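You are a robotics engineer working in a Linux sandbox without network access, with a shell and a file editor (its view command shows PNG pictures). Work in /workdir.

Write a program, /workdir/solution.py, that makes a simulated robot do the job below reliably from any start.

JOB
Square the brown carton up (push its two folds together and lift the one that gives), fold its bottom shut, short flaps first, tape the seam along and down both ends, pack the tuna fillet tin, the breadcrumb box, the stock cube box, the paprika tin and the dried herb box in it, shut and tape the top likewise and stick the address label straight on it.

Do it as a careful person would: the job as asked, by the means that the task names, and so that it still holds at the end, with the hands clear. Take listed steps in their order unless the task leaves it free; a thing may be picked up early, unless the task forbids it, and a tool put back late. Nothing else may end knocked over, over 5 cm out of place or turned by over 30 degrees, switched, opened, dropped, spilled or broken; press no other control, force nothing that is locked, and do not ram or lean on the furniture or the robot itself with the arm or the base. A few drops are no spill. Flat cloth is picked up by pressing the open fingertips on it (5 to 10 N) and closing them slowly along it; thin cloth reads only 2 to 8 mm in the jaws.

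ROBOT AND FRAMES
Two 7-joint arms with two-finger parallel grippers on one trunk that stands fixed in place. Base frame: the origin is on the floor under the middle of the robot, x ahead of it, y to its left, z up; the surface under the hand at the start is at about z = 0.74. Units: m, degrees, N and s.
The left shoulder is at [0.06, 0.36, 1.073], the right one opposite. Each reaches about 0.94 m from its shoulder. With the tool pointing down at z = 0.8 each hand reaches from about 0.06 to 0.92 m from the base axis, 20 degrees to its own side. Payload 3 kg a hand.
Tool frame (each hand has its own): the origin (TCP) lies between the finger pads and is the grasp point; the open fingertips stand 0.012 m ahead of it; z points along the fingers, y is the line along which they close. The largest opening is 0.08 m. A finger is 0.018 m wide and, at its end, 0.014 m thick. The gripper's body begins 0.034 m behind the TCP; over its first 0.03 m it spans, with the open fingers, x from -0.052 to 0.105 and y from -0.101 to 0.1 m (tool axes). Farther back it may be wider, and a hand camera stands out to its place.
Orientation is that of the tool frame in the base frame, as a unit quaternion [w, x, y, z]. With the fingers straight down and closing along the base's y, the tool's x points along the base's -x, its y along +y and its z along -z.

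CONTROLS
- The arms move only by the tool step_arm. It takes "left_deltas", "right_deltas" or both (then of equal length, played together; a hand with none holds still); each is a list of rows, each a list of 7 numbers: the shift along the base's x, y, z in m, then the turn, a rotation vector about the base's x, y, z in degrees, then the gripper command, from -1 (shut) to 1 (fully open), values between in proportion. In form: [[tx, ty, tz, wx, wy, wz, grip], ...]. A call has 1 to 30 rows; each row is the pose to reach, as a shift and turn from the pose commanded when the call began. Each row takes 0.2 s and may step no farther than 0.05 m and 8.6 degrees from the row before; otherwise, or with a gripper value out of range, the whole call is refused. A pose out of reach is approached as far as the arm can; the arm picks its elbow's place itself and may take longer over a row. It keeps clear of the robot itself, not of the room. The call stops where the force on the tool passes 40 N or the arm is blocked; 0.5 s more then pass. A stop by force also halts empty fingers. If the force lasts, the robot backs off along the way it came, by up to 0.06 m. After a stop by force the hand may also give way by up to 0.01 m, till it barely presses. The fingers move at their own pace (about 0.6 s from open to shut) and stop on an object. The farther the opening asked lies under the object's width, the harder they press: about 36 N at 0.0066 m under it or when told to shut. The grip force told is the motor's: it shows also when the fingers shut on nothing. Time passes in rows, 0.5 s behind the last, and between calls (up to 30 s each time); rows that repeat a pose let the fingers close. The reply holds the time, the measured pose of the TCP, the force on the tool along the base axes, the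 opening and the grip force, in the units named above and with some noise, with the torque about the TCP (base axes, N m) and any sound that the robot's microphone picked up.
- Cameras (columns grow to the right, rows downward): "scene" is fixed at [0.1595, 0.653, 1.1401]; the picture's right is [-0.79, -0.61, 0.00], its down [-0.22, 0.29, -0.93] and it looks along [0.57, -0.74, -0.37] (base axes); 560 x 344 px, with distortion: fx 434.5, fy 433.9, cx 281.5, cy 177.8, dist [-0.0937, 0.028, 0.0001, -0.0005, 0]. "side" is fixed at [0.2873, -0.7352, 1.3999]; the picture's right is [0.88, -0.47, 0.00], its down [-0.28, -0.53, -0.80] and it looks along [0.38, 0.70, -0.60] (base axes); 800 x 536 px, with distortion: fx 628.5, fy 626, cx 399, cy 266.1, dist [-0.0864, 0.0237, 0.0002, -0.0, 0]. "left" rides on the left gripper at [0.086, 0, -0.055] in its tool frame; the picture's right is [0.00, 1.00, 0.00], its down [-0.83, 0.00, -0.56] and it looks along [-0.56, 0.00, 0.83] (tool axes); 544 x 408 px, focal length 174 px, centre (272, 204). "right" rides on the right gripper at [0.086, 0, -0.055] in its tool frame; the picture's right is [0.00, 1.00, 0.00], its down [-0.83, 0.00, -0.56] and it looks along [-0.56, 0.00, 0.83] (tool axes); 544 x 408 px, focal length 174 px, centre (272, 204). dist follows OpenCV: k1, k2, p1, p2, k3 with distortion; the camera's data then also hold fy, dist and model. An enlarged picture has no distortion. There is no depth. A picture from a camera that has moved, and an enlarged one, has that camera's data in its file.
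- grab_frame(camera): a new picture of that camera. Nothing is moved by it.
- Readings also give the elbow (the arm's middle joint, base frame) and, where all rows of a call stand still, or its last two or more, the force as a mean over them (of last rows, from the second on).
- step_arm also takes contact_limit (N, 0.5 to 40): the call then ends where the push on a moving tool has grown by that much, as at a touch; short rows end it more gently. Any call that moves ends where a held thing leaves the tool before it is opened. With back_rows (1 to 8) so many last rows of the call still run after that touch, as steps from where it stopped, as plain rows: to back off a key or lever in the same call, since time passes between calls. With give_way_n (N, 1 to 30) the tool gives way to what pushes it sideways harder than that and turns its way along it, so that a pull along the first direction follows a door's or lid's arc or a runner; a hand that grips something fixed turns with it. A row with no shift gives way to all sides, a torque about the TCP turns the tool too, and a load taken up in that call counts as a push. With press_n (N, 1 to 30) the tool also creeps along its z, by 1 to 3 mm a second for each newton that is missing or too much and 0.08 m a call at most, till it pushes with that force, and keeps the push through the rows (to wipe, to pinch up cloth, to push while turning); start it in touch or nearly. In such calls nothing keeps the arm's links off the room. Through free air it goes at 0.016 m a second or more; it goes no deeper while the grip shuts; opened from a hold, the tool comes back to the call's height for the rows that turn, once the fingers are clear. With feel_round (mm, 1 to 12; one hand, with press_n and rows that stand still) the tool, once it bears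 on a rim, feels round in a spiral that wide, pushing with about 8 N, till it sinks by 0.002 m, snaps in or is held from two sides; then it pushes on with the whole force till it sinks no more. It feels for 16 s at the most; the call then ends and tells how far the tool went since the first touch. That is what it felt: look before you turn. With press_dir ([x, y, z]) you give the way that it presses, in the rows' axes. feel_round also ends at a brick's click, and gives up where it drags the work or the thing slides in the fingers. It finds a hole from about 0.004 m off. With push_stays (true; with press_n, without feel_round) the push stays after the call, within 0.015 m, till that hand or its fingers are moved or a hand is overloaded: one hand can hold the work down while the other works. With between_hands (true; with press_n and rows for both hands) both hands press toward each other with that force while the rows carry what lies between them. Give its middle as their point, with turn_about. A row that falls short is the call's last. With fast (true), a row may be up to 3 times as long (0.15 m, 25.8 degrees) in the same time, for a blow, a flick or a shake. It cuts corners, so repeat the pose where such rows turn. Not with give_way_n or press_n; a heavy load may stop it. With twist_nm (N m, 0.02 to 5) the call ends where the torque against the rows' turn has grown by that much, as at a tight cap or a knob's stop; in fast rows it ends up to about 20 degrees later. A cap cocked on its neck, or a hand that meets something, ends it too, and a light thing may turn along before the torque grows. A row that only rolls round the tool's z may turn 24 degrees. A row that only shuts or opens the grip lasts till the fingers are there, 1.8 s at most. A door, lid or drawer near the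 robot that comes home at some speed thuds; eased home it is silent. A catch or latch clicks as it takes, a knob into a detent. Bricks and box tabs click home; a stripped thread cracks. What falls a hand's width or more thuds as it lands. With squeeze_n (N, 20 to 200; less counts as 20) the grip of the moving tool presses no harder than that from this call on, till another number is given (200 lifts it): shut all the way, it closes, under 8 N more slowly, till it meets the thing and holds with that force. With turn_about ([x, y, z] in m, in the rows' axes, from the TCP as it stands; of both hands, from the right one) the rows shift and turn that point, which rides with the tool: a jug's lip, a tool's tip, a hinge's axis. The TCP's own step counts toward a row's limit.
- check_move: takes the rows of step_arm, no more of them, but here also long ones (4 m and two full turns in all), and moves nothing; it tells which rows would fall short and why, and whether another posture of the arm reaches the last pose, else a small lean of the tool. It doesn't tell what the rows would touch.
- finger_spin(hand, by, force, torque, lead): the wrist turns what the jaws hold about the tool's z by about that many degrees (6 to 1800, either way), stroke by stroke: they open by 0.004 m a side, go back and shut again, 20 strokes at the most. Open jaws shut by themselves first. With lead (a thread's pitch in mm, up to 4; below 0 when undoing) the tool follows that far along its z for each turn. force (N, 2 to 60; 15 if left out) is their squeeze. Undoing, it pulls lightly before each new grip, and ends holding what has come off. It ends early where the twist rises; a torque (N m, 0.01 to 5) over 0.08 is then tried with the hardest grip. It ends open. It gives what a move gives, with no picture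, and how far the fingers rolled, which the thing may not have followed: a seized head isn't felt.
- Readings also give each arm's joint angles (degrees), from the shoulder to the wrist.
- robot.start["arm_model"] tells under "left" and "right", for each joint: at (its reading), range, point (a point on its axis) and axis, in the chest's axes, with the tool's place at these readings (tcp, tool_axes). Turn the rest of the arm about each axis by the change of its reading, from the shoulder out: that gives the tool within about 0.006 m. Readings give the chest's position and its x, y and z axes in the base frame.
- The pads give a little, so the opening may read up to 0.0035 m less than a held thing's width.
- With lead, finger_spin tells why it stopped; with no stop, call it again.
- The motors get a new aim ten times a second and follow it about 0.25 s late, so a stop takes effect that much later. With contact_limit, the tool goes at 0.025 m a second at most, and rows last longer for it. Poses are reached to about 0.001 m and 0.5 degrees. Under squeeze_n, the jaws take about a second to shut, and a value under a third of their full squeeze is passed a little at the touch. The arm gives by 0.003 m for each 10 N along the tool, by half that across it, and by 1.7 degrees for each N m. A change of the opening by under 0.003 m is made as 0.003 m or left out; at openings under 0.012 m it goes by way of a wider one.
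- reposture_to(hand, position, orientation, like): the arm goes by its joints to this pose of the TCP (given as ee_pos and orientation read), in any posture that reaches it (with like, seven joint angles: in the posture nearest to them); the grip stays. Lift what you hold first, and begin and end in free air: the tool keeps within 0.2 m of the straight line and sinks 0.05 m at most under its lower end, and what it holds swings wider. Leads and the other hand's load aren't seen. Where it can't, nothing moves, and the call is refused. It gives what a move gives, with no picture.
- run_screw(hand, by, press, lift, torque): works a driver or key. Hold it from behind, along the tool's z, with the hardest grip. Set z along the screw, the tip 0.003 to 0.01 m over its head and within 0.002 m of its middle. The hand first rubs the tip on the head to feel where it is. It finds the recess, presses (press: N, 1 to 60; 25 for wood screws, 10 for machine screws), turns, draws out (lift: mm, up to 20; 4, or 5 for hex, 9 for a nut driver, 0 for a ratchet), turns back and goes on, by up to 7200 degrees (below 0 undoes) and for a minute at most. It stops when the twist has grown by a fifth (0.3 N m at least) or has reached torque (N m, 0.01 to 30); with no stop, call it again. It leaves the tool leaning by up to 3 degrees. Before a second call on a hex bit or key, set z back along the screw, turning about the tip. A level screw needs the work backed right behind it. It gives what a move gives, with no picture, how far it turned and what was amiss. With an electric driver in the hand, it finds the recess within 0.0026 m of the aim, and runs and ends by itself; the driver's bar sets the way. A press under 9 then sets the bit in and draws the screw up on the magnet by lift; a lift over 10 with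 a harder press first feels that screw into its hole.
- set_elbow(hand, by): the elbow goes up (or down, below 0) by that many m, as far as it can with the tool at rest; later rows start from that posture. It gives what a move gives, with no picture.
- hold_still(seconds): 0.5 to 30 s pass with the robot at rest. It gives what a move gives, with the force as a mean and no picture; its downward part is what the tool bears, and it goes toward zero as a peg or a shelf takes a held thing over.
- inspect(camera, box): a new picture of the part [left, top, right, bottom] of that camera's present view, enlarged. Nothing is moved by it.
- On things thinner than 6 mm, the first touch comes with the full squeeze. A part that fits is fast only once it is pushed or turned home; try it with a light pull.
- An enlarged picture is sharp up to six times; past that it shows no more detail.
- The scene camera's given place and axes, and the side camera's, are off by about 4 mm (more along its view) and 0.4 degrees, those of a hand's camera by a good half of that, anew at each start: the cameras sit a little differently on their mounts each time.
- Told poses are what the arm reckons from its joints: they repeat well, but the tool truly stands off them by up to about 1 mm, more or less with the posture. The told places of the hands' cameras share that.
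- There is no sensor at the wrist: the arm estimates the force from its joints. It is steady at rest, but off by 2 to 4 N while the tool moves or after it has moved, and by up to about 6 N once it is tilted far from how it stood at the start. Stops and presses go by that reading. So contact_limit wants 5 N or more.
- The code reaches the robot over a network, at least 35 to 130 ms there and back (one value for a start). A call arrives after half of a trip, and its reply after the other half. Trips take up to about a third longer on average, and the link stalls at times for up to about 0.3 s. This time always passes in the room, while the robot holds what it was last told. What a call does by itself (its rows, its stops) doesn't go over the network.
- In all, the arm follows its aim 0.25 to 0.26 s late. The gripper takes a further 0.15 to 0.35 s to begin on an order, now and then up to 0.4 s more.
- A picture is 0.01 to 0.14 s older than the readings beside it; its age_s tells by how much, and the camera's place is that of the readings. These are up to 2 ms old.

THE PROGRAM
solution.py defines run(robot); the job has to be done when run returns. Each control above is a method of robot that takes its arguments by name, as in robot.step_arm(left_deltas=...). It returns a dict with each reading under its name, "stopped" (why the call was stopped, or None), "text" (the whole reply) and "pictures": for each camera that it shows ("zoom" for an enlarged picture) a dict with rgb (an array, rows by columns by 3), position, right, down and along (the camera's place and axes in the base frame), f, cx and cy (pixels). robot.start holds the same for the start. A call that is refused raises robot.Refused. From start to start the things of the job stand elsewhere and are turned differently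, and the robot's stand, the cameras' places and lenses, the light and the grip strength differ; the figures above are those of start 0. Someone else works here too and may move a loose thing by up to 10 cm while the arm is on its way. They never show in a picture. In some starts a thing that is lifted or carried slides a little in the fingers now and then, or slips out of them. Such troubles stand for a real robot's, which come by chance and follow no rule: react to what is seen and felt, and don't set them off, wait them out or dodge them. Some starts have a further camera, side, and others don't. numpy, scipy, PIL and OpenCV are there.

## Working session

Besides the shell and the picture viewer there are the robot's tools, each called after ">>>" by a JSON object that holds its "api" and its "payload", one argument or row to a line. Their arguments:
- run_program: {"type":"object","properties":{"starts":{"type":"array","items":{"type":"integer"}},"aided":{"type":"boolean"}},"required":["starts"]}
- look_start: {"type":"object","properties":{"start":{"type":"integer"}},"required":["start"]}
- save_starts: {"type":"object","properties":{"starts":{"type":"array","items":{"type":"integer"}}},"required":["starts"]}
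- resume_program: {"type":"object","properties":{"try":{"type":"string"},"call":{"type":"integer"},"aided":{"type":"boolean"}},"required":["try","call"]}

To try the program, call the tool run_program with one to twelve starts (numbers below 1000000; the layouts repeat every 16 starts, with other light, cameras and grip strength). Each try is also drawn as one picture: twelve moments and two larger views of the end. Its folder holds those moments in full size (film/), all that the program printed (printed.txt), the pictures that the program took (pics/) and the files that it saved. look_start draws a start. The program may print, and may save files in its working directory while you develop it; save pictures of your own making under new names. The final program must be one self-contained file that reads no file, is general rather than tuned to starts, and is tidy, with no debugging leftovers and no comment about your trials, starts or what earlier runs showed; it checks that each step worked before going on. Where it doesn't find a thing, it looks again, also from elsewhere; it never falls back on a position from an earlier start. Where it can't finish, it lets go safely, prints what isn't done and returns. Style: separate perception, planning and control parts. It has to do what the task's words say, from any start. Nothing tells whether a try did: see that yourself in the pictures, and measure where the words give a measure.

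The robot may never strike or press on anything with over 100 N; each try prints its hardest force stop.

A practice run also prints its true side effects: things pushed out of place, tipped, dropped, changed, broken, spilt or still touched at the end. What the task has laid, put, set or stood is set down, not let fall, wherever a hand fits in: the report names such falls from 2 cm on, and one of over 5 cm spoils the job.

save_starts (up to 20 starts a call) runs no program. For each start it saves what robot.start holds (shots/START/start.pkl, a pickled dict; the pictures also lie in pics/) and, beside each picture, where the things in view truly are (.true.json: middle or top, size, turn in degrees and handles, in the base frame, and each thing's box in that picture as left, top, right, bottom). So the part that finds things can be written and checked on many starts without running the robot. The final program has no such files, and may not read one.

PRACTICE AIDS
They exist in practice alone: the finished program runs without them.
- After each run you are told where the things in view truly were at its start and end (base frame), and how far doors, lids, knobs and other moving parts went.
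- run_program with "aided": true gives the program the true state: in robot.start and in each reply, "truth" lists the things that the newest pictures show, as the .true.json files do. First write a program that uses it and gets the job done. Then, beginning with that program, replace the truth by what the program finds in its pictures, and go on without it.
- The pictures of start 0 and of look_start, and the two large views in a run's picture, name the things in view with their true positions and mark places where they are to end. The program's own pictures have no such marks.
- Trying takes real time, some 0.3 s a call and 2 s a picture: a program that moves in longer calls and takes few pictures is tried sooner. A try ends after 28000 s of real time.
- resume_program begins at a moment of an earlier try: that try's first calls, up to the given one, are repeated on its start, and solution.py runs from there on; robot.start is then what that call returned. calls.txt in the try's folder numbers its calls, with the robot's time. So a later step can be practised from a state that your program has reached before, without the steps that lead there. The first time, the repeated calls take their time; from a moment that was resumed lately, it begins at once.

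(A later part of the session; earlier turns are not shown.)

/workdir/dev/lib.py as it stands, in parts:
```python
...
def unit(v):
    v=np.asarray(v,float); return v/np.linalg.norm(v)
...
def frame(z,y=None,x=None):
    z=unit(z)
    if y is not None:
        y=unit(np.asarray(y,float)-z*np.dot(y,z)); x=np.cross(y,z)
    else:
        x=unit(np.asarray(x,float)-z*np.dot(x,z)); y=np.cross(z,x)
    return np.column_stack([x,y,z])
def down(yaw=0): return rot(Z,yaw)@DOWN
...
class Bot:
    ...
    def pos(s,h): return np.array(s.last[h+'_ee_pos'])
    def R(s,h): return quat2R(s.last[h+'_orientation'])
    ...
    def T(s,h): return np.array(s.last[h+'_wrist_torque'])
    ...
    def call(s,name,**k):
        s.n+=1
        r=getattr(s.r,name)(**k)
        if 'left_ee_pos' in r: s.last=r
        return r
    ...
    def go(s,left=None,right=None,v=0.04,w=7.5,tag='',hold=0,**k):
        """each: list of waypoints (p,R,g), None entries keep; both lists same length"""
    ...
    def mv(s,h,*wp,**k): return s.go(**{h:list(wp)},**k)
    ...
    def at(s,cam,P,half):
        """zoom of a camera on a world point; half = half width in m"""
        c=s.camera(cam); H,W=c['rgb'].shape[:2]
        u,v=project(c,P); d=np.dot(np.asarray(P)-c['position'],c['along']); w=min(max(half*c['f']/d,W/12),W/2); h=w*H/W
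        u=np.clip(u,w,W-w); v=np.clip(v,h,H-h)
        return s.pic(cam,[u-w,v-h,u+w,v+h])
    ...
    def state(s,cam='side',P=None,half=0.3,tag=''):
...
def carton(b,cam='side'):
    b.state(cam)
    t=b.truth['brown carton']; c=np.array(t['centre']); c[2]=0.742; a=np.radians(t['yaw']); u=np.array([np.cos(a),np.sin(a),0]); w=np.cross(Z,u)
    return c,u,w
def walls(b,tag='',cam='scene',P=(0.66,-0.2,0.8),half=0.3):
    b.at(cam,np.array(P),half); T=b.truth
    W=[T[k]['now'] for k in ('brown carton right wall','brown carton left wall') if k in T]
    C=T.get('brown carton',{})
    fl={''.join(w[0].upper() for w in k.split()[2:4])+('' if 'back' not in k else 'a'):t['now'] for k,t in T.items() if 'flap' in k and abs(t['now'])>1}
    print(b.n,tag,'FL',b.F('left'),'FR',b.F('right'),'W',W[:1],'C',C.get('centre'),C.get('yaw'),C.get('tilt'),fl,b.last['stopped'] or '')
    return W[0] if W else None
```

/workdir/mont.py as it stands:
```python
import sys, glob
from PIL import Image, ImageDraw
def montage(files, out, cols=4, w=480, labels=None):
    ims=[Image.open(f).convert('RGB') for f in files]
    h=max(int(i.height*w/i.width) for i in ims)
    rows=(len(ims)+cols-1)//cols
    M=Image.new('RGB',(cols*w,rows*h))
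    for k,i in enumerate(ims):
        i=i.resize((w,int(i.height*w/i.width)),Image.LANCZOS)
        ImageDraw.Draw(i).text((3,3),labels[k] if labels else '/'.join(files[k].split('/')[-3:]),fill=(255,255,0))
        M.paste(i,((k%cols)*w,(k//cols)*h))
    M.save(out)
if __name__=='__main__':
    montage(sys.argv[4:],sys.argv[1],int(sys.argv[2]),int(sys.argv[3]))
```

```bash
cd /workdir && cat > dev/steps.py <<'E'
from lib import *
def slide(b,c,u,goal,h='right'):
    """goal = where the front wall's centre is to be, carton along -y"""
    yaw=np.degrees(np.arctan2(u[1],u[0]))+90
    m=c+u*0.075
    b.mv(h,(m+Z*0.06,down(yaw),0.08),(m+Z*0.027,))
    b.mv(h,(None,),press_n=6,hold=8)
    b.mv(h,(np.array([goal[0],goal[1]-0.075,b.pos(h)[2]]),down(0.06*-yaw)),press_n=6,v=0.01,w=2)
    b.mv(h,(b.pos(h)+Z*0.1,))
def edge_tool(u,side,tilt,cam=1):
    z=-Z*np.cos(np.radians(tilt))-side*u*np.sin(np.radians(tilt))
    return frame(z,x=side*u*cam)
def edge_tcp(edge,R,cam=1): return edge-R@np.array([-0.009*cam,0,0.012])
def crack(b,c,u,w,top=60,log=None):
    RL=edge_tool(u,-1,7); RR=edge_tool(u,1,20,-1)
    pl=edge_tcp(c-u*0.11+Z*0.002,RL); pr=edge_tcp(c+u*0.26+Z*0.0075,RR,-1)
    b.go((pl-u*0.012+Z*0.12,RL,0.04),(pr+u*0.015+Z*0.12,RR,0.04))
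    b.go([(pl-u*0.012+Z*0.01,),],[(pr+u*0.015+Z*0.01,)])
    b.go([(pl-u*0.012,),(pl,),(pl+u*0.019,)],[(pr+u*0.015,),(pr,),(pr-u*0.019,)],v=0.004,hold=2)
    if log: log('pushed')
    arc=lambda th: 0.15*(u*np.cos(np.radians(th))+Z*np.sin(np.radians(th)))
    p0=pr-arc(2)
    b.go([(pl+u*0.019,)],[(p0+arc(th)-u*0.019,) for th in (4,6,8,10,13,16,20)],v=0.003)
    if log: log('20')
    b.go([(pl+u*0.005,)],[(p0+arc(24)-u*0.008,)],v=0.004)
    if log: log('24')
    b.mv('right',*[(p0+arc(th)-u*0.008,) for th in np.arange(30,top+1,6)],v=0.02)
    if log: log('top')
    return pl,p0,arc
E
cat > solution.py <<'E'
import sys; sys.path.insert(0,'/workdir/dev')
from steps import *
def run(robot):
    b=Bot(robot); b.verbose=False
    c,u,w=carton(b,'side')
    slide(b,c,u,(0.625,-0.13))
    c,u,w=carton(b,'scene')
    pl,p0,arc=crack(b,c,u,w,66,lambda t: walls(b,t))
    b.mv('right',*[(p0+arc(th)-u*0.006,) for th in (60,50,40,30,22)],v=0.02)
    b.go((pl-u*0.012,),(p0+arc(22)+u*0.02,),v=0.005); walls(b,'released')
    b.go((pl-u*0.02+Z*0.2,),(p0+arc(22)+u*0.02+Z*0.15,)); walls(b,'away')
    b.state('scene')
E
```

```text
(no output)
```

>>> {"api": "run_program", "payload": {
  "starts": [0],
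  "aided": true
}}

```text
start 0: the program ran to its end; ended at 33 s after 22 calls; force stops 1, the hardest at 40 N; side effects: none; picture: runs/015_start0/film.png
truly, at the start (base frame, m): brown carton middle [0.739, -0.123, 0.744], turned -105.0 degrees; tuna fillet tin middle [0.571, 0.208, 0.753], turned 135.0 degrees; brown carton inside top [0.701, -0.113, 0.82], turned -105.0 degrees; breadcrumb box middle [0.733, 0.211, 0.756], turned 93.0 degrees; stock cube box middle [0.557, 0.097, 0.752], turned -92.0 degrees; paprika tin middle [0.637, 0.083, 0.755], turned -93.0 degrees; dried herb box middle [0.75, 0.07, 0.753], turned -89.0 degrees; address label middle [0.843, 0.168, 0.815], turned -107.0 degrees; brown carton back bottom flap middle [0.621, -0.247, 0.753], turned to 0.0 degrees (shut 90.0, open 0.0); brown carton right bottom flap middle [0.616, -0.282, 0.746], turned to -0.0 degrees (shut 90.0, open 0.0); brown carton front bottom flap middle [0.658, -0.102, 0.744], turned to 0.0 degrees (shut 90.0, open 0.0); slim hot pepper tuna can middle [0.605, 0.363, 0.768], turned -65.0 degrees; brown carton left bottom flap middle [0.671, -0.069, 0.75], turned to 0.0 degrees (shut 90.0, open 0.0); brown carton back wall middle [0.702, -0.268, 0.753], turned to 178.0 degrees (shut 90.0, open 0.0); brown carton right wall middle [0.693, -0.302, 0.746], turned to 2.0 degrees (shut 90.0, open 0.0); slim sweet corn tuna can middle [0.605, 0.445, 0.768], turned -125.0 degrees
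truly, at the end (base frame, m): brown carton middle [0.635, -0.13, 0.744], turned -91.0 degrees; tuna fillet tin middle [0.571, 0.208, 0.753], turned 135.0 degrees; brown carton inside top [0.595, -0.129, 0.82], turned -91.0 degrees; breadcrumb box middle [0.733, 0.211, 0.756], turned 93.0 degrees; stock cube box middle [0.557, 0.097, 0.752], turned -92.0 degrees; paprika tin middle [0.637, 0.083, 0.755], turned -93.0 degrees; dried herb box middle [0.75, 0.07, 0.753], turned -89.0 degrees; address label middle [0.843, 0.168, 0.815], turned -107.0 degrees; brown carton left wall middle [0.635, -0.089, 0.774], turned to 20.7 degrees (shut 90.0, open 0.0); brown carton back wall middle [0.633, -0.27, 0.801], turned to 159.3 degrees (shut 90.0, open 0.0); brown carton right wall middle [0.632, -0.31, 0.77], turned to 20.7 degrees (shut 90.0, open 0.0); brown carton left bottom flap middle [0.555, -0.088, 0.774], turned to 0.0 degrees (shut 90.0, open 0.0); brown carton left top flap middle [0.715, -0.09, 0.774], turned to 0.0 degrees (shut 90.0, open 0.0); brown carton back bottom flap middle [0.549, -0.268, 0.801], turned to 0.0 degrees (shut 90.0, open 0.0); brown carton right bottom flap middle [0.552, -0.309, 0.77], turned to -0.0 degrees (shut 90.0, open 0.0); brown carton right top flap middle [0.712, -0.311, 0.77], turned to -0.0 degrees (shut 90.0, open 0.0)
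truly, parts that move: brown carton back bottom flap turns from 90 (shut) to 0 (open) degrees: 0 at the start, 0 to 0 on the way, 0 at the end; brown carton right bottom flap turns from 90 (shut) to 0 (open) degrees: -0 at the start, -0 to -0 on the way, -0 at the end; brown carton front bottom flap turns from 90 (shut) to 0 (open) degrees: 0 at the start, 0 to 0.1 on the way, 0.1 at the end; brown carton left bottom flap turns from 90 (shut) to 0 (open) degrees: 0 at the start, 0 to 0 on the way, 0 at the end; brown carton back wall turns from 90 (shut) to 0 (open) degrees: 178 at the start, 112.3 to 178 on the way, 159.3 at the end; brown carton right wall turns from 90 (shut) to 0 (open) degrees: 2 at the start, 2 to 67.7 on the way, 20.7 at the end; brown carton left wall turns from 90 (shut) to 0 (open) degrees: 2 at the start, 2 to 67.7 on the way, 20.7 at the end; brown carton back top flap turns from 90 (shut) to 0 (open) degrees: 0 at the start, 0 to 0 on the way, 0 at the end
    STATE  BaBoF=0 BaW=178 C[0.739, -0.123, 0.744] yaw-105.0 tilt0 FBoF=0 LBoF=0 RBoF=-0 RW=2
    STATE  BaBoF=0 BaTF=0 BaW=178 C[0.632, -0.128, 0.744] yaw-91.0 tilt0 FBoF=0.1 FTF=0 LW=2 RBoF=-0 RW=2
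10 pushed FL [0.2 1.7 0.2] FR [-0.2  0.8  0.3] W [2.0] C [0.632, -0.128, 0.744] -91.0 0 {} stopped in row 8 (left hand): the force on the tool passed its limit at 40 N (the readings are from after the stop); the commanded pose is now the measured one
12 20 FL [-0.6 35.3  5.7] FR [ -1.5 -32.    7.5] W [22.9] C [0.637, -0.13, 0.744] -91.0 0 {} 
14 24 FL [ 0.6 10.6  1.2] FR [ -0.2 -11.2   2.5] W [25.3] C [0.635, -0.128, 0.744] -91.0 0 {} 
16 top FL [-1.1 17.9  7.2] FR [ -0.6 -15.9   3.1] W [67.7] C [0.636, -0.134, 0.744] -91.0 0 {} 
19 released FL [-0.3 -1.8  3.1] FR [-0.7  2.6 -0.1] W [20.7] C [0.635, -0.13, 0.744] -91.0 0 {} 
21 away FL [-1.2  1.1 -0.9] FR [0.3 1.5 0.3] W [20.7] C [0.635, -0.13, 0.744] -91.0 0 {} 
    STATE  BaBoF=0 BaW=159.3 C[0.635, -0.13, 0.744] yaw-91.0 tilt0 LBoF=0 LTF=0 LW=20.7 RBoF=-0 RTF=-0 RW=20.7
```

```bash
cd /workdir && cat > solution.py <<'E'
import sys; sys.path.insert(0,'/workdir/dev')
from steps import *
def run(robot):
    b=Bot(robot); b.verbose=True
    c,u,w=carton(b,'scene')
    def hand(side,th,back=0.0,dd=0.11):
        t=np.radians(th); d=u*np.cos(t)+Z*np.sin(t); n=-u*np.sin(t)+Z*np.cos(t)
        p=c+u*side*0.11+Z*0.0035+d*dd-n*side*0.00175-w*(0.108+back)
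        return p,frame(w,x=-d)
    th=20.7
    L,R=hand(-1,th,0.06),hand(1,th,0.06)
    b.go([(L[0]+Z*0.2,down(0),0.03),(L[0]+Z*0.15,L[1]),L],[(R[0]+Z*0.2,down(0),0.03),(R[0]+Z*0.15,R[1]),R],hold=1)
    print(b.last['left_joint angles'],b.last['right_joint angles'])
    b.pic('left'); b.pic('right')
    b.go(hand(-1,th),hand(1,th),v=0.01,hold=1); walls(b,'in')
    b.go((None,None,0),(None,None,0),hold=3); walls(b,'shut')
    def to(a,z):
        A=np.linspace(a,z,int(abs(z-a)/6)+2)[1:]
        b.go([hand(-1,t) for t in A],[hand(1,t) for t in A],hold=1); walls(b,z)
    to(th,60); to(60,90); b.pic('scene'); b.pic('side')
E
```

```text
(no output)
```

>>> {"api": "resume_program", "payload": {
  "try": "015_start0",
  "call": 22,
  "aided": true
}}

```text
start 0: the program ran to its end; ended at 46 s after 14 calls; force stops 1, the hardest at 40 N; side effects: none; picture: runs/016_start0/film.png
truly, at the start (base frame, m): brown carton middle [0.739, -0.123, 0.744], turned -105.0 degrees; tuna fillet tin middle [0.571, 0.208, 0.753], turned 135.0 degrees; brown carton inside top [0.701, -0.113, 0.82], turned -105.0 degrees; breadcrumb box middle [0.733, 0.211, 0.756], turned 93.0 degrees; stock cube box middle [0.557, 0.097, 0.752], turned -92.0 degrees; paprika tin middle [0.637, 0.083, 0.755], turned -93.0 degrees; dried herb box middle [0.75, 0.07, 0.753], turned -89.0 degrees; address label middle [0.843, 0.168, 0.815], turned -107.0 degrees; brown carton back bottom flap middle [0.621, -0.247, 0.753], turned to 0.0 degrees (shut 90.0, open 0.0); brown carton right bottom flap middle [0.616, -0.282, 0.746], turned to -0.0 degrees (shut 90.0, open 0.0); brown carton front bottom flap middle [0.658, -0.102, 0.744], turned to 0.0 degrees (shut 90.0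, open 0.0); slim hot pepper tuna can middle [0.605, 0.363, 0.768], turned -65.0 degrees; brown carton left bottom flap middle [0.671, -0.069, 0.75], turned to 0.0 degrees (shut 90.0, open 0.0); brown carton back wall middle [0.702, -0.268, 0.753], turned to 178.0 degrees (shut 90.0, open 0.0); brown carton right wall middle [0.693, -0.302, 0.746], turned to 2.0 degrees (shut 90.0, open 0.0); slim sweet corn tuna can middle [0.605, 0.445, 0.768], turned -125.0 degrees
truly, at the end (base frame, m): brown carton middle [0.635, -0.13, 0.744], turned -91.0 degrees; tuna fillet tin middle [0.571, 0.208, 0.753], turned 135.0 degrees; brown carton inside top [0.595, -0.129, 0.82], turned -91.0 degrees; breadcrumb box middle [0.733, 0.211, 0.756], turned 93.0 degrees; stock cube box middle [0.557, 0.097, 0.752], turned -92.0 degrees; paprika tin middle [0.637, 0.083, 0.755], turned -93.0 degrees; dried herb box middle [0.75, 0.07, 0.753], turned -89.0 degrees; address label middle [0.843, 0.168, 0.815], turned -107.0 degrees; brown carton left bottom flap middle [0.555, -0.088, 0.774], turned to 0.0 degrees (shut 90.0, open 0.0); brown carton front bottom flap middle [0.551, -0.128, 0.744], turned to 0.1 degrees (shut 90.0, open 0.0); brown carton back bottom flap middle [0.549, -0.268, 0.801], turned to 0.0 degrees (shut 90.0, open 0.0); brown carton left wall middle [0.635, -0.089, 0.774], turned to 20.7 degrees (shut 90.0, open 0.0); brown carton right bottom flap middle [0.552, -0.309, 0.77], turned to -0.0 degrees (shut 90.0, open 0.0); brown carton back wall middle [0.633, -0.27, 0.801], turned to 159.3 degrees (shut 90.0, open 0.0); brown carton right wall middle [0.632, -0.31, 0.77], turned to 20.7 degrees (shut 90.0, open 0.0); brown carton left top flap middle [0.715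, -0.09, 0.774], turned to 0.0 degrees (shut 90.0, open 0.0)
truly, parts that move: brown carton back bottom flap turns from 90 (shut) to 0 (open) degrees: 0 at the start, 0 to 0 on the way, 0 at the end; brown carton right bottom flap turns from 90 (shut) to 0 (open) degrees: -0 at the start, -0 to -0 on the way, -0 at the end; brown carton front bottom flap turns from 90 (shut) to 0 (open) degrees: 0 at the start, 0 to 0.1 on the way, 0.1 at the end; brown carton left bottom flap turns from 90 (shut) to 0 (open) degrees: 0 at the start, 0 to 0 on the way, 0 at the end; brown carton back wall turns from 90 (shut) to 0 (open) degrees: 178 at the start, 112.3 to 178 on the way, 159.3 at the end; brown carton right wall turns from 90 (shut) to 0 (open) degrees: 2 at the start, 2 to 67.7 on the way, 20.7 at the end; brown carton left wall turns from 90 (shut) to 0 (open) degrees: 2 at the start, 2 to 67.7 on the way, 20.7 at the end; brown carton back top flap turns from 90 (shut) to 0 (open) degrees: 0 at the start, 0 to 0 on the way, 0 at the end
 at the shoulder); short by 0.003 m and 6.0 degrees)', "left joints allow a turn about the tool's z of: [290.0, -30.0]", "right joints allow a turn about the tool's z of: [230.0, -140.0]", 'stops so far: 1, the hardest at 40 N']
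[65.3, 24.5, -1.6, 118.3, -93.1, 65.9, 81.3] [-16.5, -18.1, 18.9, 168.9, 163.2, 42.1, -108.0]
[5] t=41.4  |l p[ 0.4739 -0.1195  0.9285] F[ 1.  -4.2 -4.4] T[ 0.23 -0.9   0.62] o0.0299 g0.0 ERR 152mm 19.3deg |r p[ 0.4667 -0.3434  0.9373] F[1.3 2.  0.4] T[-0.16  0.02 -0.28] o0.0299 g0.0 ERR 165mm 27.1deg
   SHORT ['right hand out of reach, approached as far as the arm can: row 2 (row 2: joint 5 at its end (1 is at the shoulder); short by 0.01 m and 2.0 degrees)', "left joints allow a turn about the tool's z of: [290.0, -30.0]", "right joints allow a turn about the tool's z of: [230.0, -110.0]", 'stops so far: 1, the hardest at 40 N']
6 in FL [ 1.  -4.2 -4.4] FR [1.3 2.  0.4] W [20.7] C [0.635, -0.13, 0.744] -91.0 0 {} short
[7] t=43.5  |l p[ 0.4739 -0.1194  0.9285] F[ 0.9 -4.3 -4.3] T[ 0.23 -0.88  0.63] o0.0 g27.8 |r p[ 0.4667 -0.3434  0.9374] F[1.2 2.2 0.4] T[-0.13  0.03 -0.29] o0.0 g28.5
8 shut FL [ 0.9 -4.3 -4.3] FR [1.2 2.2 0.4] W [20.7] C [0.635, -0.13, 0.744] -91.0 0 {} 
[9] t=44.8  |l p[ 0.487  -0.1181  0.8952] F[ 0.6 -3.8 -4.1] T[ 0.12 -0.85  0.5 ] o0.0 g28.4 ERR 82mm 33.1deg |r p[ 0.4681 -0.3438  0.9343] F[ 0.2  2.1 -2.2] T[-0.09 -0.25 -0.37] o0.0 g28.4 ERR 120mm 34.8deg
   SHORT ['right hand out of reach, approached as far as the arm can: row 1 (row 1: joint 5 at its end (1 is at the shoulder); short by 0.035 m and 6.0 degrees)', "left joints allow a turn about the tool's z of: [290.0, -30.0]", "right joints allow a turn about the tool's z of: [240.0, -100.0]", 'stops so far: 1, the hardest at 40 N']
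10 60 FL [ 0.6 -3.8 -4.1] FR [ 0.2  2.1 -2.2] W [20.7] C [0.635, -0.13, 0.744] -91.0 0 {} short
[11] t=45.7  |l p[ 0.494  -0.109   0.8872] F[ 0.2 -4.4 -5.6] T[ 0.16 -1.17  0.49] o0.0 g27.7 ERR 104mm 55.4deg |r p[ 0.469  -0.3441  0.9318] F[ 0.5  3.3 -0.4] T[-0.05 -0.01 -0.44] o0.0 g28.3 ERR 141mm 59.9deg
   SHORT ['right hand out of reach, approached as far as the arm can: row 1 (row 1: joint 5 at its end (1 is at the shoulder); short by 0.018 m and 6.0 degrees)', "left joints allow a turn about the tool's z of: [300.0, -20.0]", "right joints allow a turn about the tool's z of: [240.0, -100.0]", 'stops so far: 1, the hardest at 40 N']
12 90 FL [ 0.2 -4.4 -5.6] FR [ 0.5  3.3 -0.4] W [20.7] C [0.635, -0.13, 0.744] -91.0 0 {} short
```

```bash
cd /workdir && cat > dev/kin.py <<'E'
import numpy as np, pickle
from lib import *
S0=pickle.load(open('/workdir/shots/0/start.pkl','rb'))
def rodr(a,t):
    K=np.array([[0,-a[2],a[1]],[a[2],0,-a[0]],[-a[1],a[0],0]]); return np.eye(3)+np.sin(t)*K+(1-np.cos(t))*K@K
class Arm:
    def __init__(s,h,start=S0):
        m=start['arm_model'][h]; s.h=h; s.at=np.array(m['at']); s.rng=np.array(m['range']); o=np.array(start['chest position']); C=np.array(start['chest axes']).T
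        s.pt=[o+C@np.array(p) for p in m['point']]; s.ax=[unit(C@np.array(a)) for a in m['axis']]
        s.p0=o+C@np.array(m['tcp']); s.R0=C@np.array(m['tool_axes']).T
    def fk(s,q,full=False):
        R=np.eye(3); t=np.zeros(3); P=[];A=[]
        for i in range(7):
            P.append(R@s.pt[i]+t); A.append(R@s.ax[i])
            Q=rodr(s.ax[i],np.radians(q[i]-s.at[i])); t=R@(s.pt[i]-Q@s.pt[i])+t; R=R@Q
        p=R@s.p0+t; Rt=R@s.R0
        return (p,Rt,np.array(P),np.array(A)) if full else (p,Rt)
    def margin(s,q): return np.min(np.minimum(q-s.rng[:,0],s.rng[:,1]-q))
    def ik(s,p,R,q0,it=60,null=0.0):
        q=np.array(q0,float); mid=s.rng.mean(1); half=(s.rng[:,1]-s.rng[:,0])/2
        for k in range(it):
            pp,RR,P,A=s.fk(q,True)
            e=np.r_[p-pp,0.3*Rot.from_matrix(R@RR.T).as_rotvec()]
            if np.linalg.norm(e)<2e-4 and (null==0 or k>it-10): break
            J=np.vstack([np.cross(A,pp-P).T,0.3*A.T]); n=np.linalg.norm(e)
            if n>0.1: e=e*0.1/n
            Ji=J.T@np.linalg.inv(J@J.T+1e-4*np.eye(6)); dq=Ji@e
            if null and k<it-12:
                g=-((q-mid)/half)**7; dq=dq+(np.eye(7)-Ji@J)@g*null
            q=np.clip(q+np.degrees(dq),s.rng[:,0],s.rng[:,1])
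        pp,RR=s.fk(q); return q,np.linalg.norm(p-pp)+0.3*np.linalg.norm(Rot.from_matrix(R@RR.T).as_rotvec())
    def all(s,p,R,n=20,seed=0):
        rg=np.random.default_rng(seed); out=[]
        for i in range(n):
            q0=s.at if i==0 else s.rng[:,0]+(s.rng[:,1]-s.rng[:,0])*(0.1+0.8*rg.random(7))
            q,e=s.ik(p,R,q0,null=0.3)
            if e<1e-3 and not any(np.abs(q-o).max()<15 for o in out): out.append(q)
        return sorted(out,key=lambda q:-s.margin(q))
    def path(s,poses,q0=None,null=0.15):
        q=s.at if q0 is None else q0; out=[]
        for p,R in poses:
            q,e=s.ik(p,R,q,it=20,null=null); out.append((q,e))
        return out
def interp(wps,v=0.03,w=8):
    out=[wps[0]]
    for (p0,R0),(p1,R1) in zip(wps,wps[1:]):
        d=Rot.from_matrix(R1@R0.T).as_rotvec(); n=max(1,int(np.ceil(max(np.linalg.norm(p1-p0)/v,np.degrees(np.linalg.norm(d))/w))))
        out+=[(p0+(p1-p0)*i/n,Rot.from_rotvec(d*i/n).as_matrix()@R0) for i in range(1,n+1)]
    return out
ARM={h:Arm(h) for h in('left','right')}
E
cd dev && python3 - <<'E'
from kin import *
np.set_printoptions(precision=0)
A=ARM['left']; print(A.fk([65.3, 24.5, -1.6, 118.3, -93.1, 65.9, 81.3])[0]*1000)
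c=np.array([0.635,-0.13,0.742]);u=-Y;w=X
def hand(side,th,back=0.0,dd=0.11,cam=-1):
    t=np.radians(th); d=u*np.cos(t)+Z*np.sin(t); n=-u*np.sin(t)+Z*np.cos(t)
    p=c+u*side*0.11+Z*0.0035+d*dd-n*side*0.00175-w*(0.108+back)
    return p,frame(w,x=cam*d)
for h,side in(('left',-1),('right',1)):
  for cam in(-1,1):
    for th in(20,90,150):
        print(h,cam,th)
        for q in ARM[h].all(*hand(side,th,cam=cam))[:4]: print('   ',q,round(ARM[h].margin(q)),ARM[h].fk(q,True)[2][3]*100)
E
```

```text
[ 467. -120.  946.]
left -1 20
    [  48.   55.   13.  105. -125.   86.   87.] 32 [ 25.  12. 119.]
    [  87.   60.  -30.  103. -101.   60.   96.] 23 [ 12.   5. 117.]
    [102.  71. -48. 103. -86.  45.  97.] 22 [  5.   4. 112.]
    [-69. -83. 121. 103. -72.  33.  95.] 16 [  1.   4. 107.]
left -1 90
    [ 110.   60.  -56.  124. -103.   43. -179.] 30 [  3.   6. 119.]
    [ -64.  -71.  116.  123.  -96.   32. -177.] 28 [ -1.   5. 114.]
    [  95.   46.  -41.  125. -111.   58. -184.] 25 [  9.   9. 125.]
    [  71.   37.  -17.  127. -120.   72. -190.] 19 [ 17.  13. 128.]
left -1 150
    [  96.   56.  -43.  132. -115.   58. -107.] 42 [  9.   6. 120.]
    [  72.   44.  -22.  134. -124.   75. -116.] 40 [ 17.  11. 125.]
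    [  46.   40.    0.  135. -133.   87. -124.] 31 [ 24.  17. 126.]
    [ -69.  -72.  125.  130. -108.   40. -100.] 27 [  1.   4. 113.]
left 1 20
    [  72.   55.  -13.  104. -111.   72.  -86.] 44 [ 17.   8. 119.]
    [  56.   54.    5.  105. -121.   82.  -91.] 43 [ 23.  11. 119.]
    [ 89.  61. -32. 103. -99.  58. -83.] 38 [ 11.   5. 116.]
    [-73. -77. 126. 103. -80.  39. -83.] 22 [  3.   4. 110.]
left 1 90
    [  92.   44.  -38.  125. -112.   60.   -5.] 49 [ 10.   9. 125.]
    [  69.   37.  -14.  127. -120.   74.  -11.] 44 [ 17.  13. 128.]
    [  39.   36.   15.  128. -130.   86.  -18.] 34 [ 24.  19. 128.]
    [-64. -70. 117. 123. -97.  33.   3.] 29 [ -1.   5. 115.]
left 1 150
    [  89.   51.  -37.  132. -118.   64.   70.] 42 [ 11.   7. 122.]
    [  53.   40.   -6.  135. -131.   84.   58.] 33 [ 23.  15. 126.]
    [ -72.  -68.  127.  130. -109.   45.   78.] 31 [  3.   4. 115.]
    [-40.  93.  54. 138. 155. 104.  -9.] 6 [ 34.  51. 101.]
right -1 20
    [  79.   68.  -43.  148. -136.   77.  -64.] 26 [ 18.  -6. 113.]
    [ -74.   69.   42.  149.  139.   81. -158.] 25 [ 20. -65. 113.]
    [  99.  -76. -136.  148.  135.   75. -164.] 23 [ 17. -67. 109.]
    [ -92.  -78.  135.  147. -131.   68.  -57.] 21 [ 13.  -4. 108.]
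right -1 90
    [ -72.  -69.  120.  149. -131.   50. -136.] 25 [  3.  -4. 115.]
    [ 104.   63.  -58.  150. -132.   55. -140.] 24 [  5.  -5. 118.]
    [  93.   48.  -53.  152. -137.   67. -151.] 22 [ 11.  -9. 125.]
    [  59.   28.  -28.  155. -147.   83. -169.] 17 [ 20. -20. 132.]
right -1 150
    [  10.   41.   24.  145. -152.  100.  108.] 11 [ 31. -28. 126.]
    [-52.  89.  50. 144. 150.  98.  53.] 10 [ 30. -57. 102.]
    [ 117.   84.  -59.  135. -113.   33. -203.] 6 [ -2.  -4. 106.]
right 1 20
    [-80.  75.  44. 148. 136.  77.  17.] 24 [ 17. -67. 110.]
    [  96.  -79. -135.  148.  134.   73.   14.] 20 [ 15. -67. 108.]
    [  56.   52.  -32.  151. -149.   91.  100.] 15 [ 26. -14. 121.]
right 1 90
    [  96.   51.  -54.  151. -136.   64.   31.] 23 [ 10.  -8. 123.]
    [  73.   34.  -40.  154. -143.   78.   17.] 20 [ 18. -16. 130.]
    [ 104.  -83. -126.  155.  147.   82.  -69.] 16 [ 20. -65. 106.]
    [  51.   27.  -22.  155. -149.   85.    8.] 15 [ 22. -22. 132.]
right 1 150
    [  92.   54.  -43.  139. -123.   63.  -39.] 35 [ 11.  -7. 121.]
    [  76.   45.  -30.  141. -128.   74.  -47.] 33 [ 17. -11. 125.]
    [  53.   38.  -11.  142. -136.   85.  -55.] 28 [ 23. -16. 127.]
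    [ -71.  -72.  126.  137. -116.   45.  -30.] 27 [  2.  -4. 113.]
```

```bash
cd /workdir && cat > solution.py <<'E'
import sys; sys.path.insert(0,'/workdir/dev')
from steps import *
def run(robot):
    b=Bot(robot); b.verbose=False
    c,u,w=carton(b,'scene')
    log=lambda t: walls(b,t)
    RL=edge_tool(u,-1,7); RR=edge_tool(u,1,20,-1)
    pl=edge_tcp(c-u*0.11+Z*0.003,RL); pr=edge_tcp(c+u*0.26+Z*0.0075,RR,-1)
    b.go((pl-u*0.012+Z*0.12,RL,0.04),(pr+u*0.015+Z*0.12,RR,0.04))
    b.go([(pl-u*0.012+Z*0.01,),],[(pr+u*0.015+Z*0.01,)])
    k=0.016
    b.go([(pl-u*0.012,),(pl,),(pl+u*k,)],[(pr+u*0.015,),(pr,),(pr-u*k,)],v=0.004,hold=2); log('pushed')
    d=lambda th: u*np.cos(np.radians(th))+Z*np.sin(np.radians(th))
    p0=pr-0.15*d(2)
    b.go([(pl+u*k,)],[(p0+0.15*d(th)-u*k,) for th in (4,6,8,10,13,16,20)],v=0.003); log(20)
    def both(th,kl=0.004,kr=0.004,ax=0.0):
        sh=0.15*(np.cos(np.radians(20))-np.cos(np.radians(th)))
        t=np.interp(th,[50,84],[7,26]); R=edge_tool(u,-1,t)
        return (edge_tcp(c+u*(sh-0.11+kl)+Z*(0.001+0.018*np.sin(np.radians(t))),R),R),(p0+(0.15-ax)*d(th)+u*(sh-kr),)
    def to(A,**k):
        W=[both(t,**k) for t in A]; b.go([x[0] for x in W],[x[1] for x in W],v=0.01,hold=1); log(A[-1])
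    to([24]); to([30,36,42,48]); to([54,60,66]); to([72,78],kl=0.002,kr=0.002,ax=0.002); to([84],kl=0.002,kr=0.002,ax=0.005)
    b.pic('scene')
E
```

```text
(no output)
```

>>> {"api": "resume_program", "payload": {
  "try": "015_start0",
  "call": 6,
  "aided": true
}}

```text
start 0: the program ran to its end; ended at 29 s after 18 calls; force stops 4, the hardest at 40 N; side effects: rk carton right is still touched; rk carton back is still touched; rk carton left is still touched; picture: runs/017_start0/film.png
truly, at the start (base frame, m): brown carton middle [0.739, -0.123, 0.744], turned -105.0 degrees; tuna fillet tin middle [0.571, 0.208, 0.753], turned 135.0 degrees; brown carton inside top [0.701, -0.113, 0.82], turned -105.0 degrees; breadcrumb box middle [0.733, 0.211, 0.756], turned 93.0 degrees; stock cube box middle [0.557, 0.097, 0.752], turned -92.0 degrees; paprika tin middle [0.637, 0.083, 0.755], turned -93.0 degrees; dried herb box middle [0.75, 0.07, 0.753], turned -89.0 degrees; address label middle [0.843, 0.168, 0.815], turned -107.0 degrees; brown carton back bottom flap middle [0.621, -0.247, 0.753], turned to 0.0 degrees (shut 90.0, open 0.0); brown carton right bottom flap middle [0.616, -0.282, 0.746], turned to -0.0 degrees (shut 90.0, open 0.0); brown carton front bottom flap middle [0.658, -0.102, 0.744], turned to 0.0 degrees (shut 90.0, open 0.0); slim hot pepper tuna can middle [0.605, 0.363, 0.768], turned -65.0 degrees; brown carton left bottom flap middle [0.671, -0.069, 0.75], turned to 0.0 degrees (shut 90.0, open 0.0); brown carton back wall middle [0.702, -0.268, 0.753], turned to 178.0 degrees (shut 90.0, open 0.0); brown carton right wall middle [0.693, -0.302, 0.746], turned to 2.0 degrees (shut 90.0, open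 0.0); slim sweet corn tuna can middle [0.605, 0.445, 0.768], turned -125.0 degrees
truly, at the end (base frame, m): brown carton middle [0.634, -0.225, 0.746], turned -91.0 degrees; tuna fillet tin middle [0.571, 0.208, 0.753], turned 135.0 degrees; brown carton inside top [0.594, -0.225, 0.823], turned -91.0 degrees; breadcrumb box middle [0.733, 0.211, 0.756], turned 93.0 degrees; stock cube box middle [0.557, 0.097, 0.752], turned -92.0 degrees; paprika tin middle [0.637, 0.083, 0.755], turned -93.0 degrees; dried herb box middle [0.75, 0.07, 0.753], turned -89.0 degrees; address label middle [0.843, 0.168, 0.815], turned -107.0 degrees; brown carton left wall middle [0.636, -0.137, 0.822], turned to 72.3 degrees (shut 90.0, open 0.0); brown carton right wall middle [0.631, -0.361, 0.816], turned to 72.3 degrees (shut 90.0, open 0.0); brown carton left bottom flap middle [0.556, -0.136, 0.822], turned to 0.0 degrees (shut 90.0, open 0.0); brown carton left top flap middle [0.716, -0.138, 0.822], turned to 0.0 degrees (shut 90.0, open 0.0); brown carton right bottom flap middle [0.552, -0.359, 0.816], turned to -0.0 degrees (shut 90.0, open 0.0); brown carton right top flap middle [0.711, -0.362, 0.816], turned to -0.0 degrees (shut 90.0, open 0.0); brown carton back wall middle [0.633, -0.273, 0.892], turned to 107.7 degrees (shut 90.0, open 0.0); brown carton back bottom flap middle [0.549, -0.271, 0.892], turned to 0.0 degrees (shut 90.0, open 0.0)
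truly, parts that move: brown carton back bottom flap turns from 90 (shut) to 0 (open) degrees: 0 at the start, 0 to 0 on the way, 0 at the end; brown carton right bottom flap turns from 90 (shut) to 0 (open) degrees: -0 at the start, -0 to -0 on the way, -0 at the end; brown carton front bottom flap turns from 90 (shut) to 0 (open) degrees: 0 at the start, 0 to 0.1 on the way, 0.1 at the end; brown carton left bottom flap turns from 90 (shut) to 0 (open) degrees: 0 at the start, 0 to 0 on the way, 0 at the end; brown carton back wall turns from 90 (shut) to 0 (open) degrees: 178 at the start, 107.6 to 178 on the way, 107.7 at the end; brown carton right wall turns from 90 (shut) to 0 (open) degrees: 2 at the start, 2 to 72.4 on the way, 72.3 at the end; brown carton left wall turns from 90 (shut) to 0 (open) degrees: 2 at the start, 2 to 72.4 on the way, 72.3 at the end; brown carton back top flap turns from 90 (shut) to 0 (open) degrees: 0 at the start, 0 to 0 on the way, 0 at the end
    STATE  BaBoF=0 BaTF=0 BaW=178 C[0.632, -0.128, 0.744] yaw-91.0 tilt0 FBoF=0.1 FTF=0 LW=2 RBoF=-0 RW=2
5 pushed FL [-2.2 30.   6.3] FR [ -1.9 -28.7  -0.9] W [2.6] C [0.635, -0.129, 0.744] -91.0 0 {} 
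7 20 FL [-0.9 29.7  5.4] FR [ -1.3 -27.7   6.7] W [22.3] C [0.636, -0.129, 0.744] -91.0 0 {} 
9 24 FL [0.9 9.4 0.5] FR [ 0.  -6.6  0.3] W [24.4] C [0.633, -0.132, 0.744] -91.0 0 {} 
11 48 FL [ 0.   2.9 -0.5] FR [ 0.2  0.3 -0.3] W [37.7] C [0.633, -0.152, 0.745] -91.0 0 {} stopped in row 7 (left hand): the force on the tool passed its limit at 40 N (the readings are from after the stop); the commanded pose is now the measured one
13 66 FL [-1.6  3.4 -0.7] FR [-0.2 -0.6 -0.6] W [42.3] C [0.634, -0.161, 0.745] -91.0 0 {} stopped in row 3 (left hand): the force on the tool passed its limit at 40 N (the readings are from after the stop); the commanded pose is now the measured one
15 78 FL [ 0.4  2.2 -1. ] FR [ 0.7 -0.6  0.8] W [54.7] C [0.633, -0.186, 0.745] -91.0 0 {} stopped in row 5 (left hand): the force on the tool passed its limit at 40 N (the readings are from after the stop); the commanded pose is now the measured one
17 84 FL [-0.9  2.  -1.3] FR [-0.5 -0.8  0.6] W [72.3] C [0.634, -0.225, 0.746] -91.0 1 {} stopped in row 6 (left hand): the force on the tool passed its limit at 40 N (the readings are from after the stop); the commanded pose is now the measured one
```

```bash
cd /workdir && ls runs/017_start0/pics | head -30 && python3 mont.py v/a.png 2 640 $(ls runs/017_start0/pics/*zoom.png | sed -n '3,6p')
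```

```text
008_scene.json
008_scene.png
009_scene.json
009_scene.png
014_zoom.json
014_zoom.png
016_zoom.json
016_zoom.png
019_zoom.json
019_zoom.png
021_zoom.json
021_zoom.png
023_zoom.json
023_zoom.png
025_zoom.json
025_zoom.png
028_zoom.json
028_zoom.png
029_scene.json
029_scene.png
```

View /workdir/v/a.png

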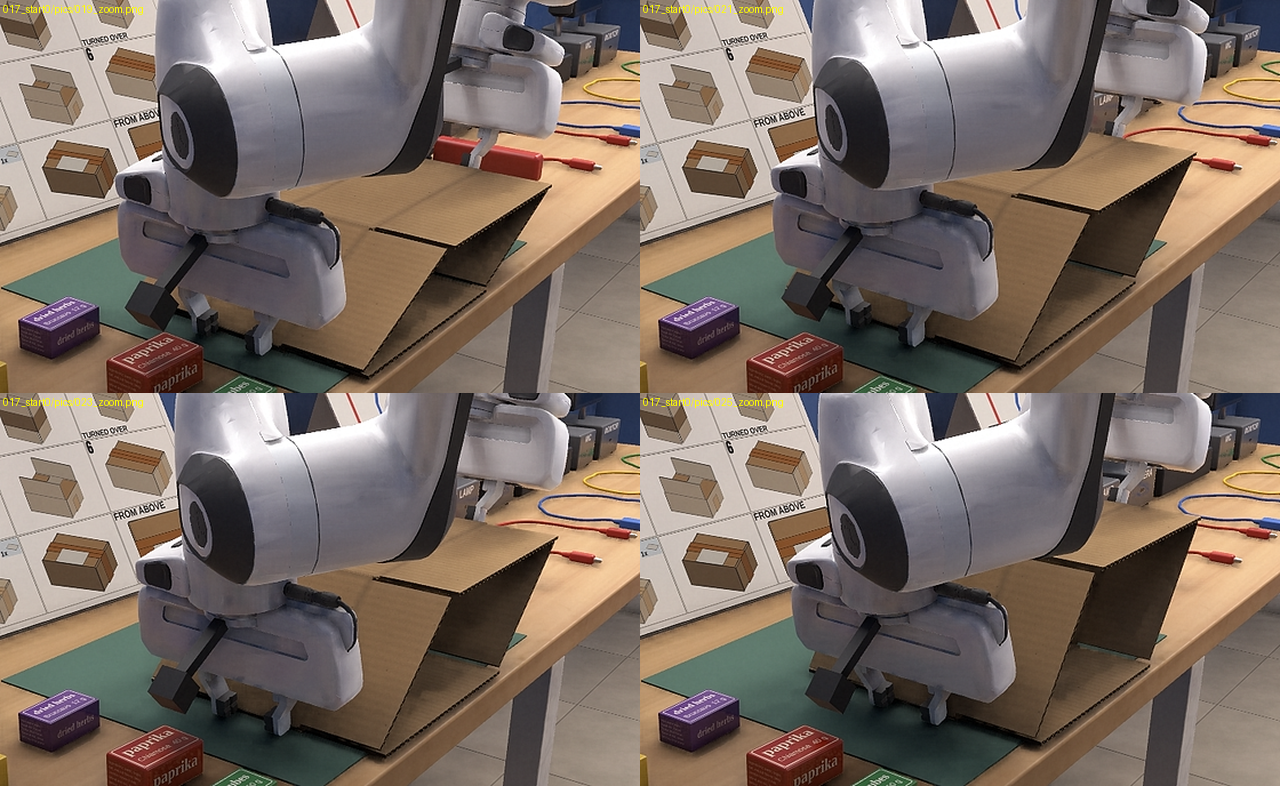

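```bash
cd /workdir && sed -i 's/Z\*(0.001+0.018/Z*(0.0045+0.018/' solution.py && python3 - <<'E'
s=open('/workdir/solution.py').read()
s=s.replace("b.pic('scene')","""b.pic('scene')
    print(b.cmd['right'],b.pos('right'))""")
open('/workdir/solution.py','w').write(s)
E
```

```text
(no output)
```

>>> {"api": "resume_program", "payload": {
  "try": "015_start0",
  "call": 6,
  "aided": true
}}

```text
start 0: the program ran to its end; ended at 29 s after 18 calls; force stops 0; side effects: rk carton right is still touched; rk carton back is still touched; rk carton left is still touched; picture: runs/018_start0/film.png
truly, at the start (base frame, m): brown carton middle [0.739, -0.123, 0.744], turned -105.0 degrees; tuna fillet tin middle [0.571, 0.208, 0.753], turned 135.0 degrees; brown carton inside top [0.701, -0.113, 0.82], turned -105.0 degrees; breadcrumb box middle [0.733, 0.211, 0.756], turned 93.0 degrees; stock cube box middle [0.557, 0.097, 0.752], turned -92.0 degrees; paprika tin middle [0.637, 0.083, 0.755], turned -93.0 degrees; dried herb box middle [0.75, 0.07, 0.753], turned -89.0 degrees; address label middle [0.843, 0.168, 0.815], turned -107.0 degrees; brown carton back bottom flap middle [0.621, -0.247, 0.753], turned to 0.0 degrees (shut 90.0, open 0.0); brown carton right bottom flap middle [0.616, -0.282, 0.746], turned to -0.0 degrees (shut 90.0, open 0.0); brown carton front bottom flap middle [0.658, -0.102, 0.744], turned to 0.0 degrees (shut 90.0, open 0.0); slim hot pepper tuna can middle [0.605, 0.363, 0.768], turned -65.0 degrees; brown carton left bottom flap middle [0.671, -0.069, 0.75], turned to 0.0 degrees (shut 90.0, open 0.0); brown carton back wall middle [0.702, -0.268, 0.753], turned to 178.0 degrees (shut 90.0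, open 0.0); brown carton right wall middle [0.693, -0.302, 0.746], turned to 2.0 degrees (shut 90.0, open 0.0); slim sweet corn tuna can middle [0.605, 0.445, 0.768], turned -125.0 degrees
truly, at the end (base frame, m): brown carton middle [0.633, -0.258, 0.748], turned -91.0 degrees; tuna fillet tin middle [0.571, 0.208, 0.753], turned 135.0 degrees; brown carton inside top [0.594, -0.261, 0.825], turned -91.0 degrees; breadcrumb box middle [0.733, 0.211, 0.756], turned 93.0 degrees; stock cube box middle [0.557, 0.097, 0.752], turned -92.0 degrees; paprika tin middle [0.637, 0.083, 0.755], turned -93.0 degrees; dried herb box middle [0.75, 0.07, 0.753], turned -89.0 degrees; address label middle [0.843, 0.168, 0.815], turned -107.0 degrees; brown carton left wall middle [0.635, -0.153, 0.83], turned to 87.2 degrees (shut 90.0, open 0.0); brown carton right wall middle [0.631, -0.377, 0.82], turned to 87.2 degrees (shut 90.0, open 0.0); brown carton left bottom flap middle [0.555, -0.152, 0.83], turned to 0.0 degrees (shut 90.0, open 0.0); brown carton left top flap middle [0.715, -0.155, 0.83], turned to 0.0 degrees (shut 90.0, open 0.0); brown carton right bottom flap middle [0.551, -0.375, 0.82], turned to -0.0 degrees (shut 90.0, open 0.0); brown carton right top flap middle [0.711, -0.378, 0.82], turned to -0.0 degrees (shut 90.0, open 0.0); brown carton back wall middle [0.633, -0.272, 0.901], turned to 92.8 degrees (shut 90.0, open 0.0); brown carton back bottom flap middle [0.549, -0.27, 0.901], turned to 0.0 degrees (shut 90.0, open 0.0)
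truly, parts that move: brown carton back bottom flap turns from 90 (shut) to 0 (open) degrees: 0 at the start, 0 to 0 on the way, 0 at the end; brown carton right bottom flap turns from 90 (shut) to 0 (open) degrees: -0 at the start, -0 to -0 on the way, -0 at the end; brown carton front bottom flap turns from 90 (shut) to 0 (open) degrees: 0 at the start, 0 to 0.1 on the way, 0.1 at the end; brown carton left bottom flap turns from 90 (shut) to 0 (open) degrees: 0 at the start, 0 to 0 on the way, 0 at the end; brown carton back wall turns from 90 (shut) to 0 (open) degrees: 178 at the start, 92.8 to 178 on the way, 92.8 at the end; brown carton right wall turns from 90 (shut) to 0 (open) degrees: 2 at the start, 2 to 87.2 on the way, 87.2 at the end; brown carton left wall turns from 90 (shut) to 0 (open) degrees: 2 at the start, 2 to 87.2 on the way, 87.2 at the end; brown carton back top flap turns from 90 (shut) to 0 (open) degrees: 0 at the start, 0 to 0 on the way, 0 at the end
    STATE  BaBoF=0 BaTF=0 BaW=178 C[0.632, -0.128, 0.744] yaw-91.0 tilt0 FBoF=0.1 FTF=0 LW=2 RBoF=-0 RW=2
5 pushed FL [-2.3 31.   5.7] FR [ -1.8 -29.   -1. ] W [2.7] C [0.636, -0.129, 0.744] -91.0 0 {} 
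7 20 FL [-1.2 30.5  5.1] FR [ -1.6 -25.5   7.5] W [22.3] C [0.636, -0.13, 0.744] -91.0 0 {} 
9 24 FL [ 1.   8.9 -1.2] FR [ 0.9 -6.4  0.6] W [24.7] C [0.634, -0.132, 0.745] -91.0 1 {} 
11 48 FL [ 0.2  8.3 -2.3] FR [ 0.8 -4.5  2.1] W [49.9] C [0.633, -0.17, 0.745] -91.0 1 {} 
13 66 FL [-0.7  8.9 -1.5] FR [-1.1 -5.2  1.4] W [68.6] C [0.633, -0.21, 0.747] -91.0 2 {} 
15 78 FL [-0.7 10.1 -0.6] FR [-1.1 -6.7  4.7] W [80.5] C [0.633, -0.241, 0.748] -91.0 2 {} 
17 84 FL [-0.4 12.9 -1.9] FR [-2.  -7.4 10.2] W [87.1] C [0.633, -0.258, 0.748] -91.0 2 {} 
(array([ 0.6274, -0.389 ,  0.8967]), array([[ 0.0164,  0.9998,  0.006 ],
       [ 0.9395, -0.0175,  0.342 ],
       [ 0.342 ,  0.    , -0.9397]])) [ 0.6297 -0.3933  0.9043]
```

```bash
cd /workdir && python3 - <<'E'
s=open('/workdir/solution.py').read()
s=s[:s.index("    b.pic('scene')")]
s+='''    pl=b.cmd['left'][0]
    b.mv('left',(pl-u*0.012+Z*0.003,),v=0.004); log('left off')
    b.mv('left',(pl-u*0.05+Z*0.1,),(pl-u*0.25+Z*0.25,down(0))); log('left away')
    H=both(84,kr=0,ax=0)[1][0]-0.15*d(84)
    def over(A,ax=0.005):
        b.mv('right',*[(H+(0.15-ax)*d(t),) for t in A],v=0.01,hold=1); log(A[-1])
    over([90,96]); over([102,108]); over([114,120]); over([126,132]); b.pic('scene')
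    over([126,120,114,108],0.003); over([102,96],0.002); over([90,84],0.0); over([78,72,66],-0.002); over([60,54,48],-0.004)
    b.mv('right',(b.pos('right')+u*0.03+Z*0.03,),v=0.01); log('released')
    b.call('hold_still',seconds=10); log('10s')
'''
open('/workdir/solution.py','w').write(s)
E
```

```text
(no output)
```

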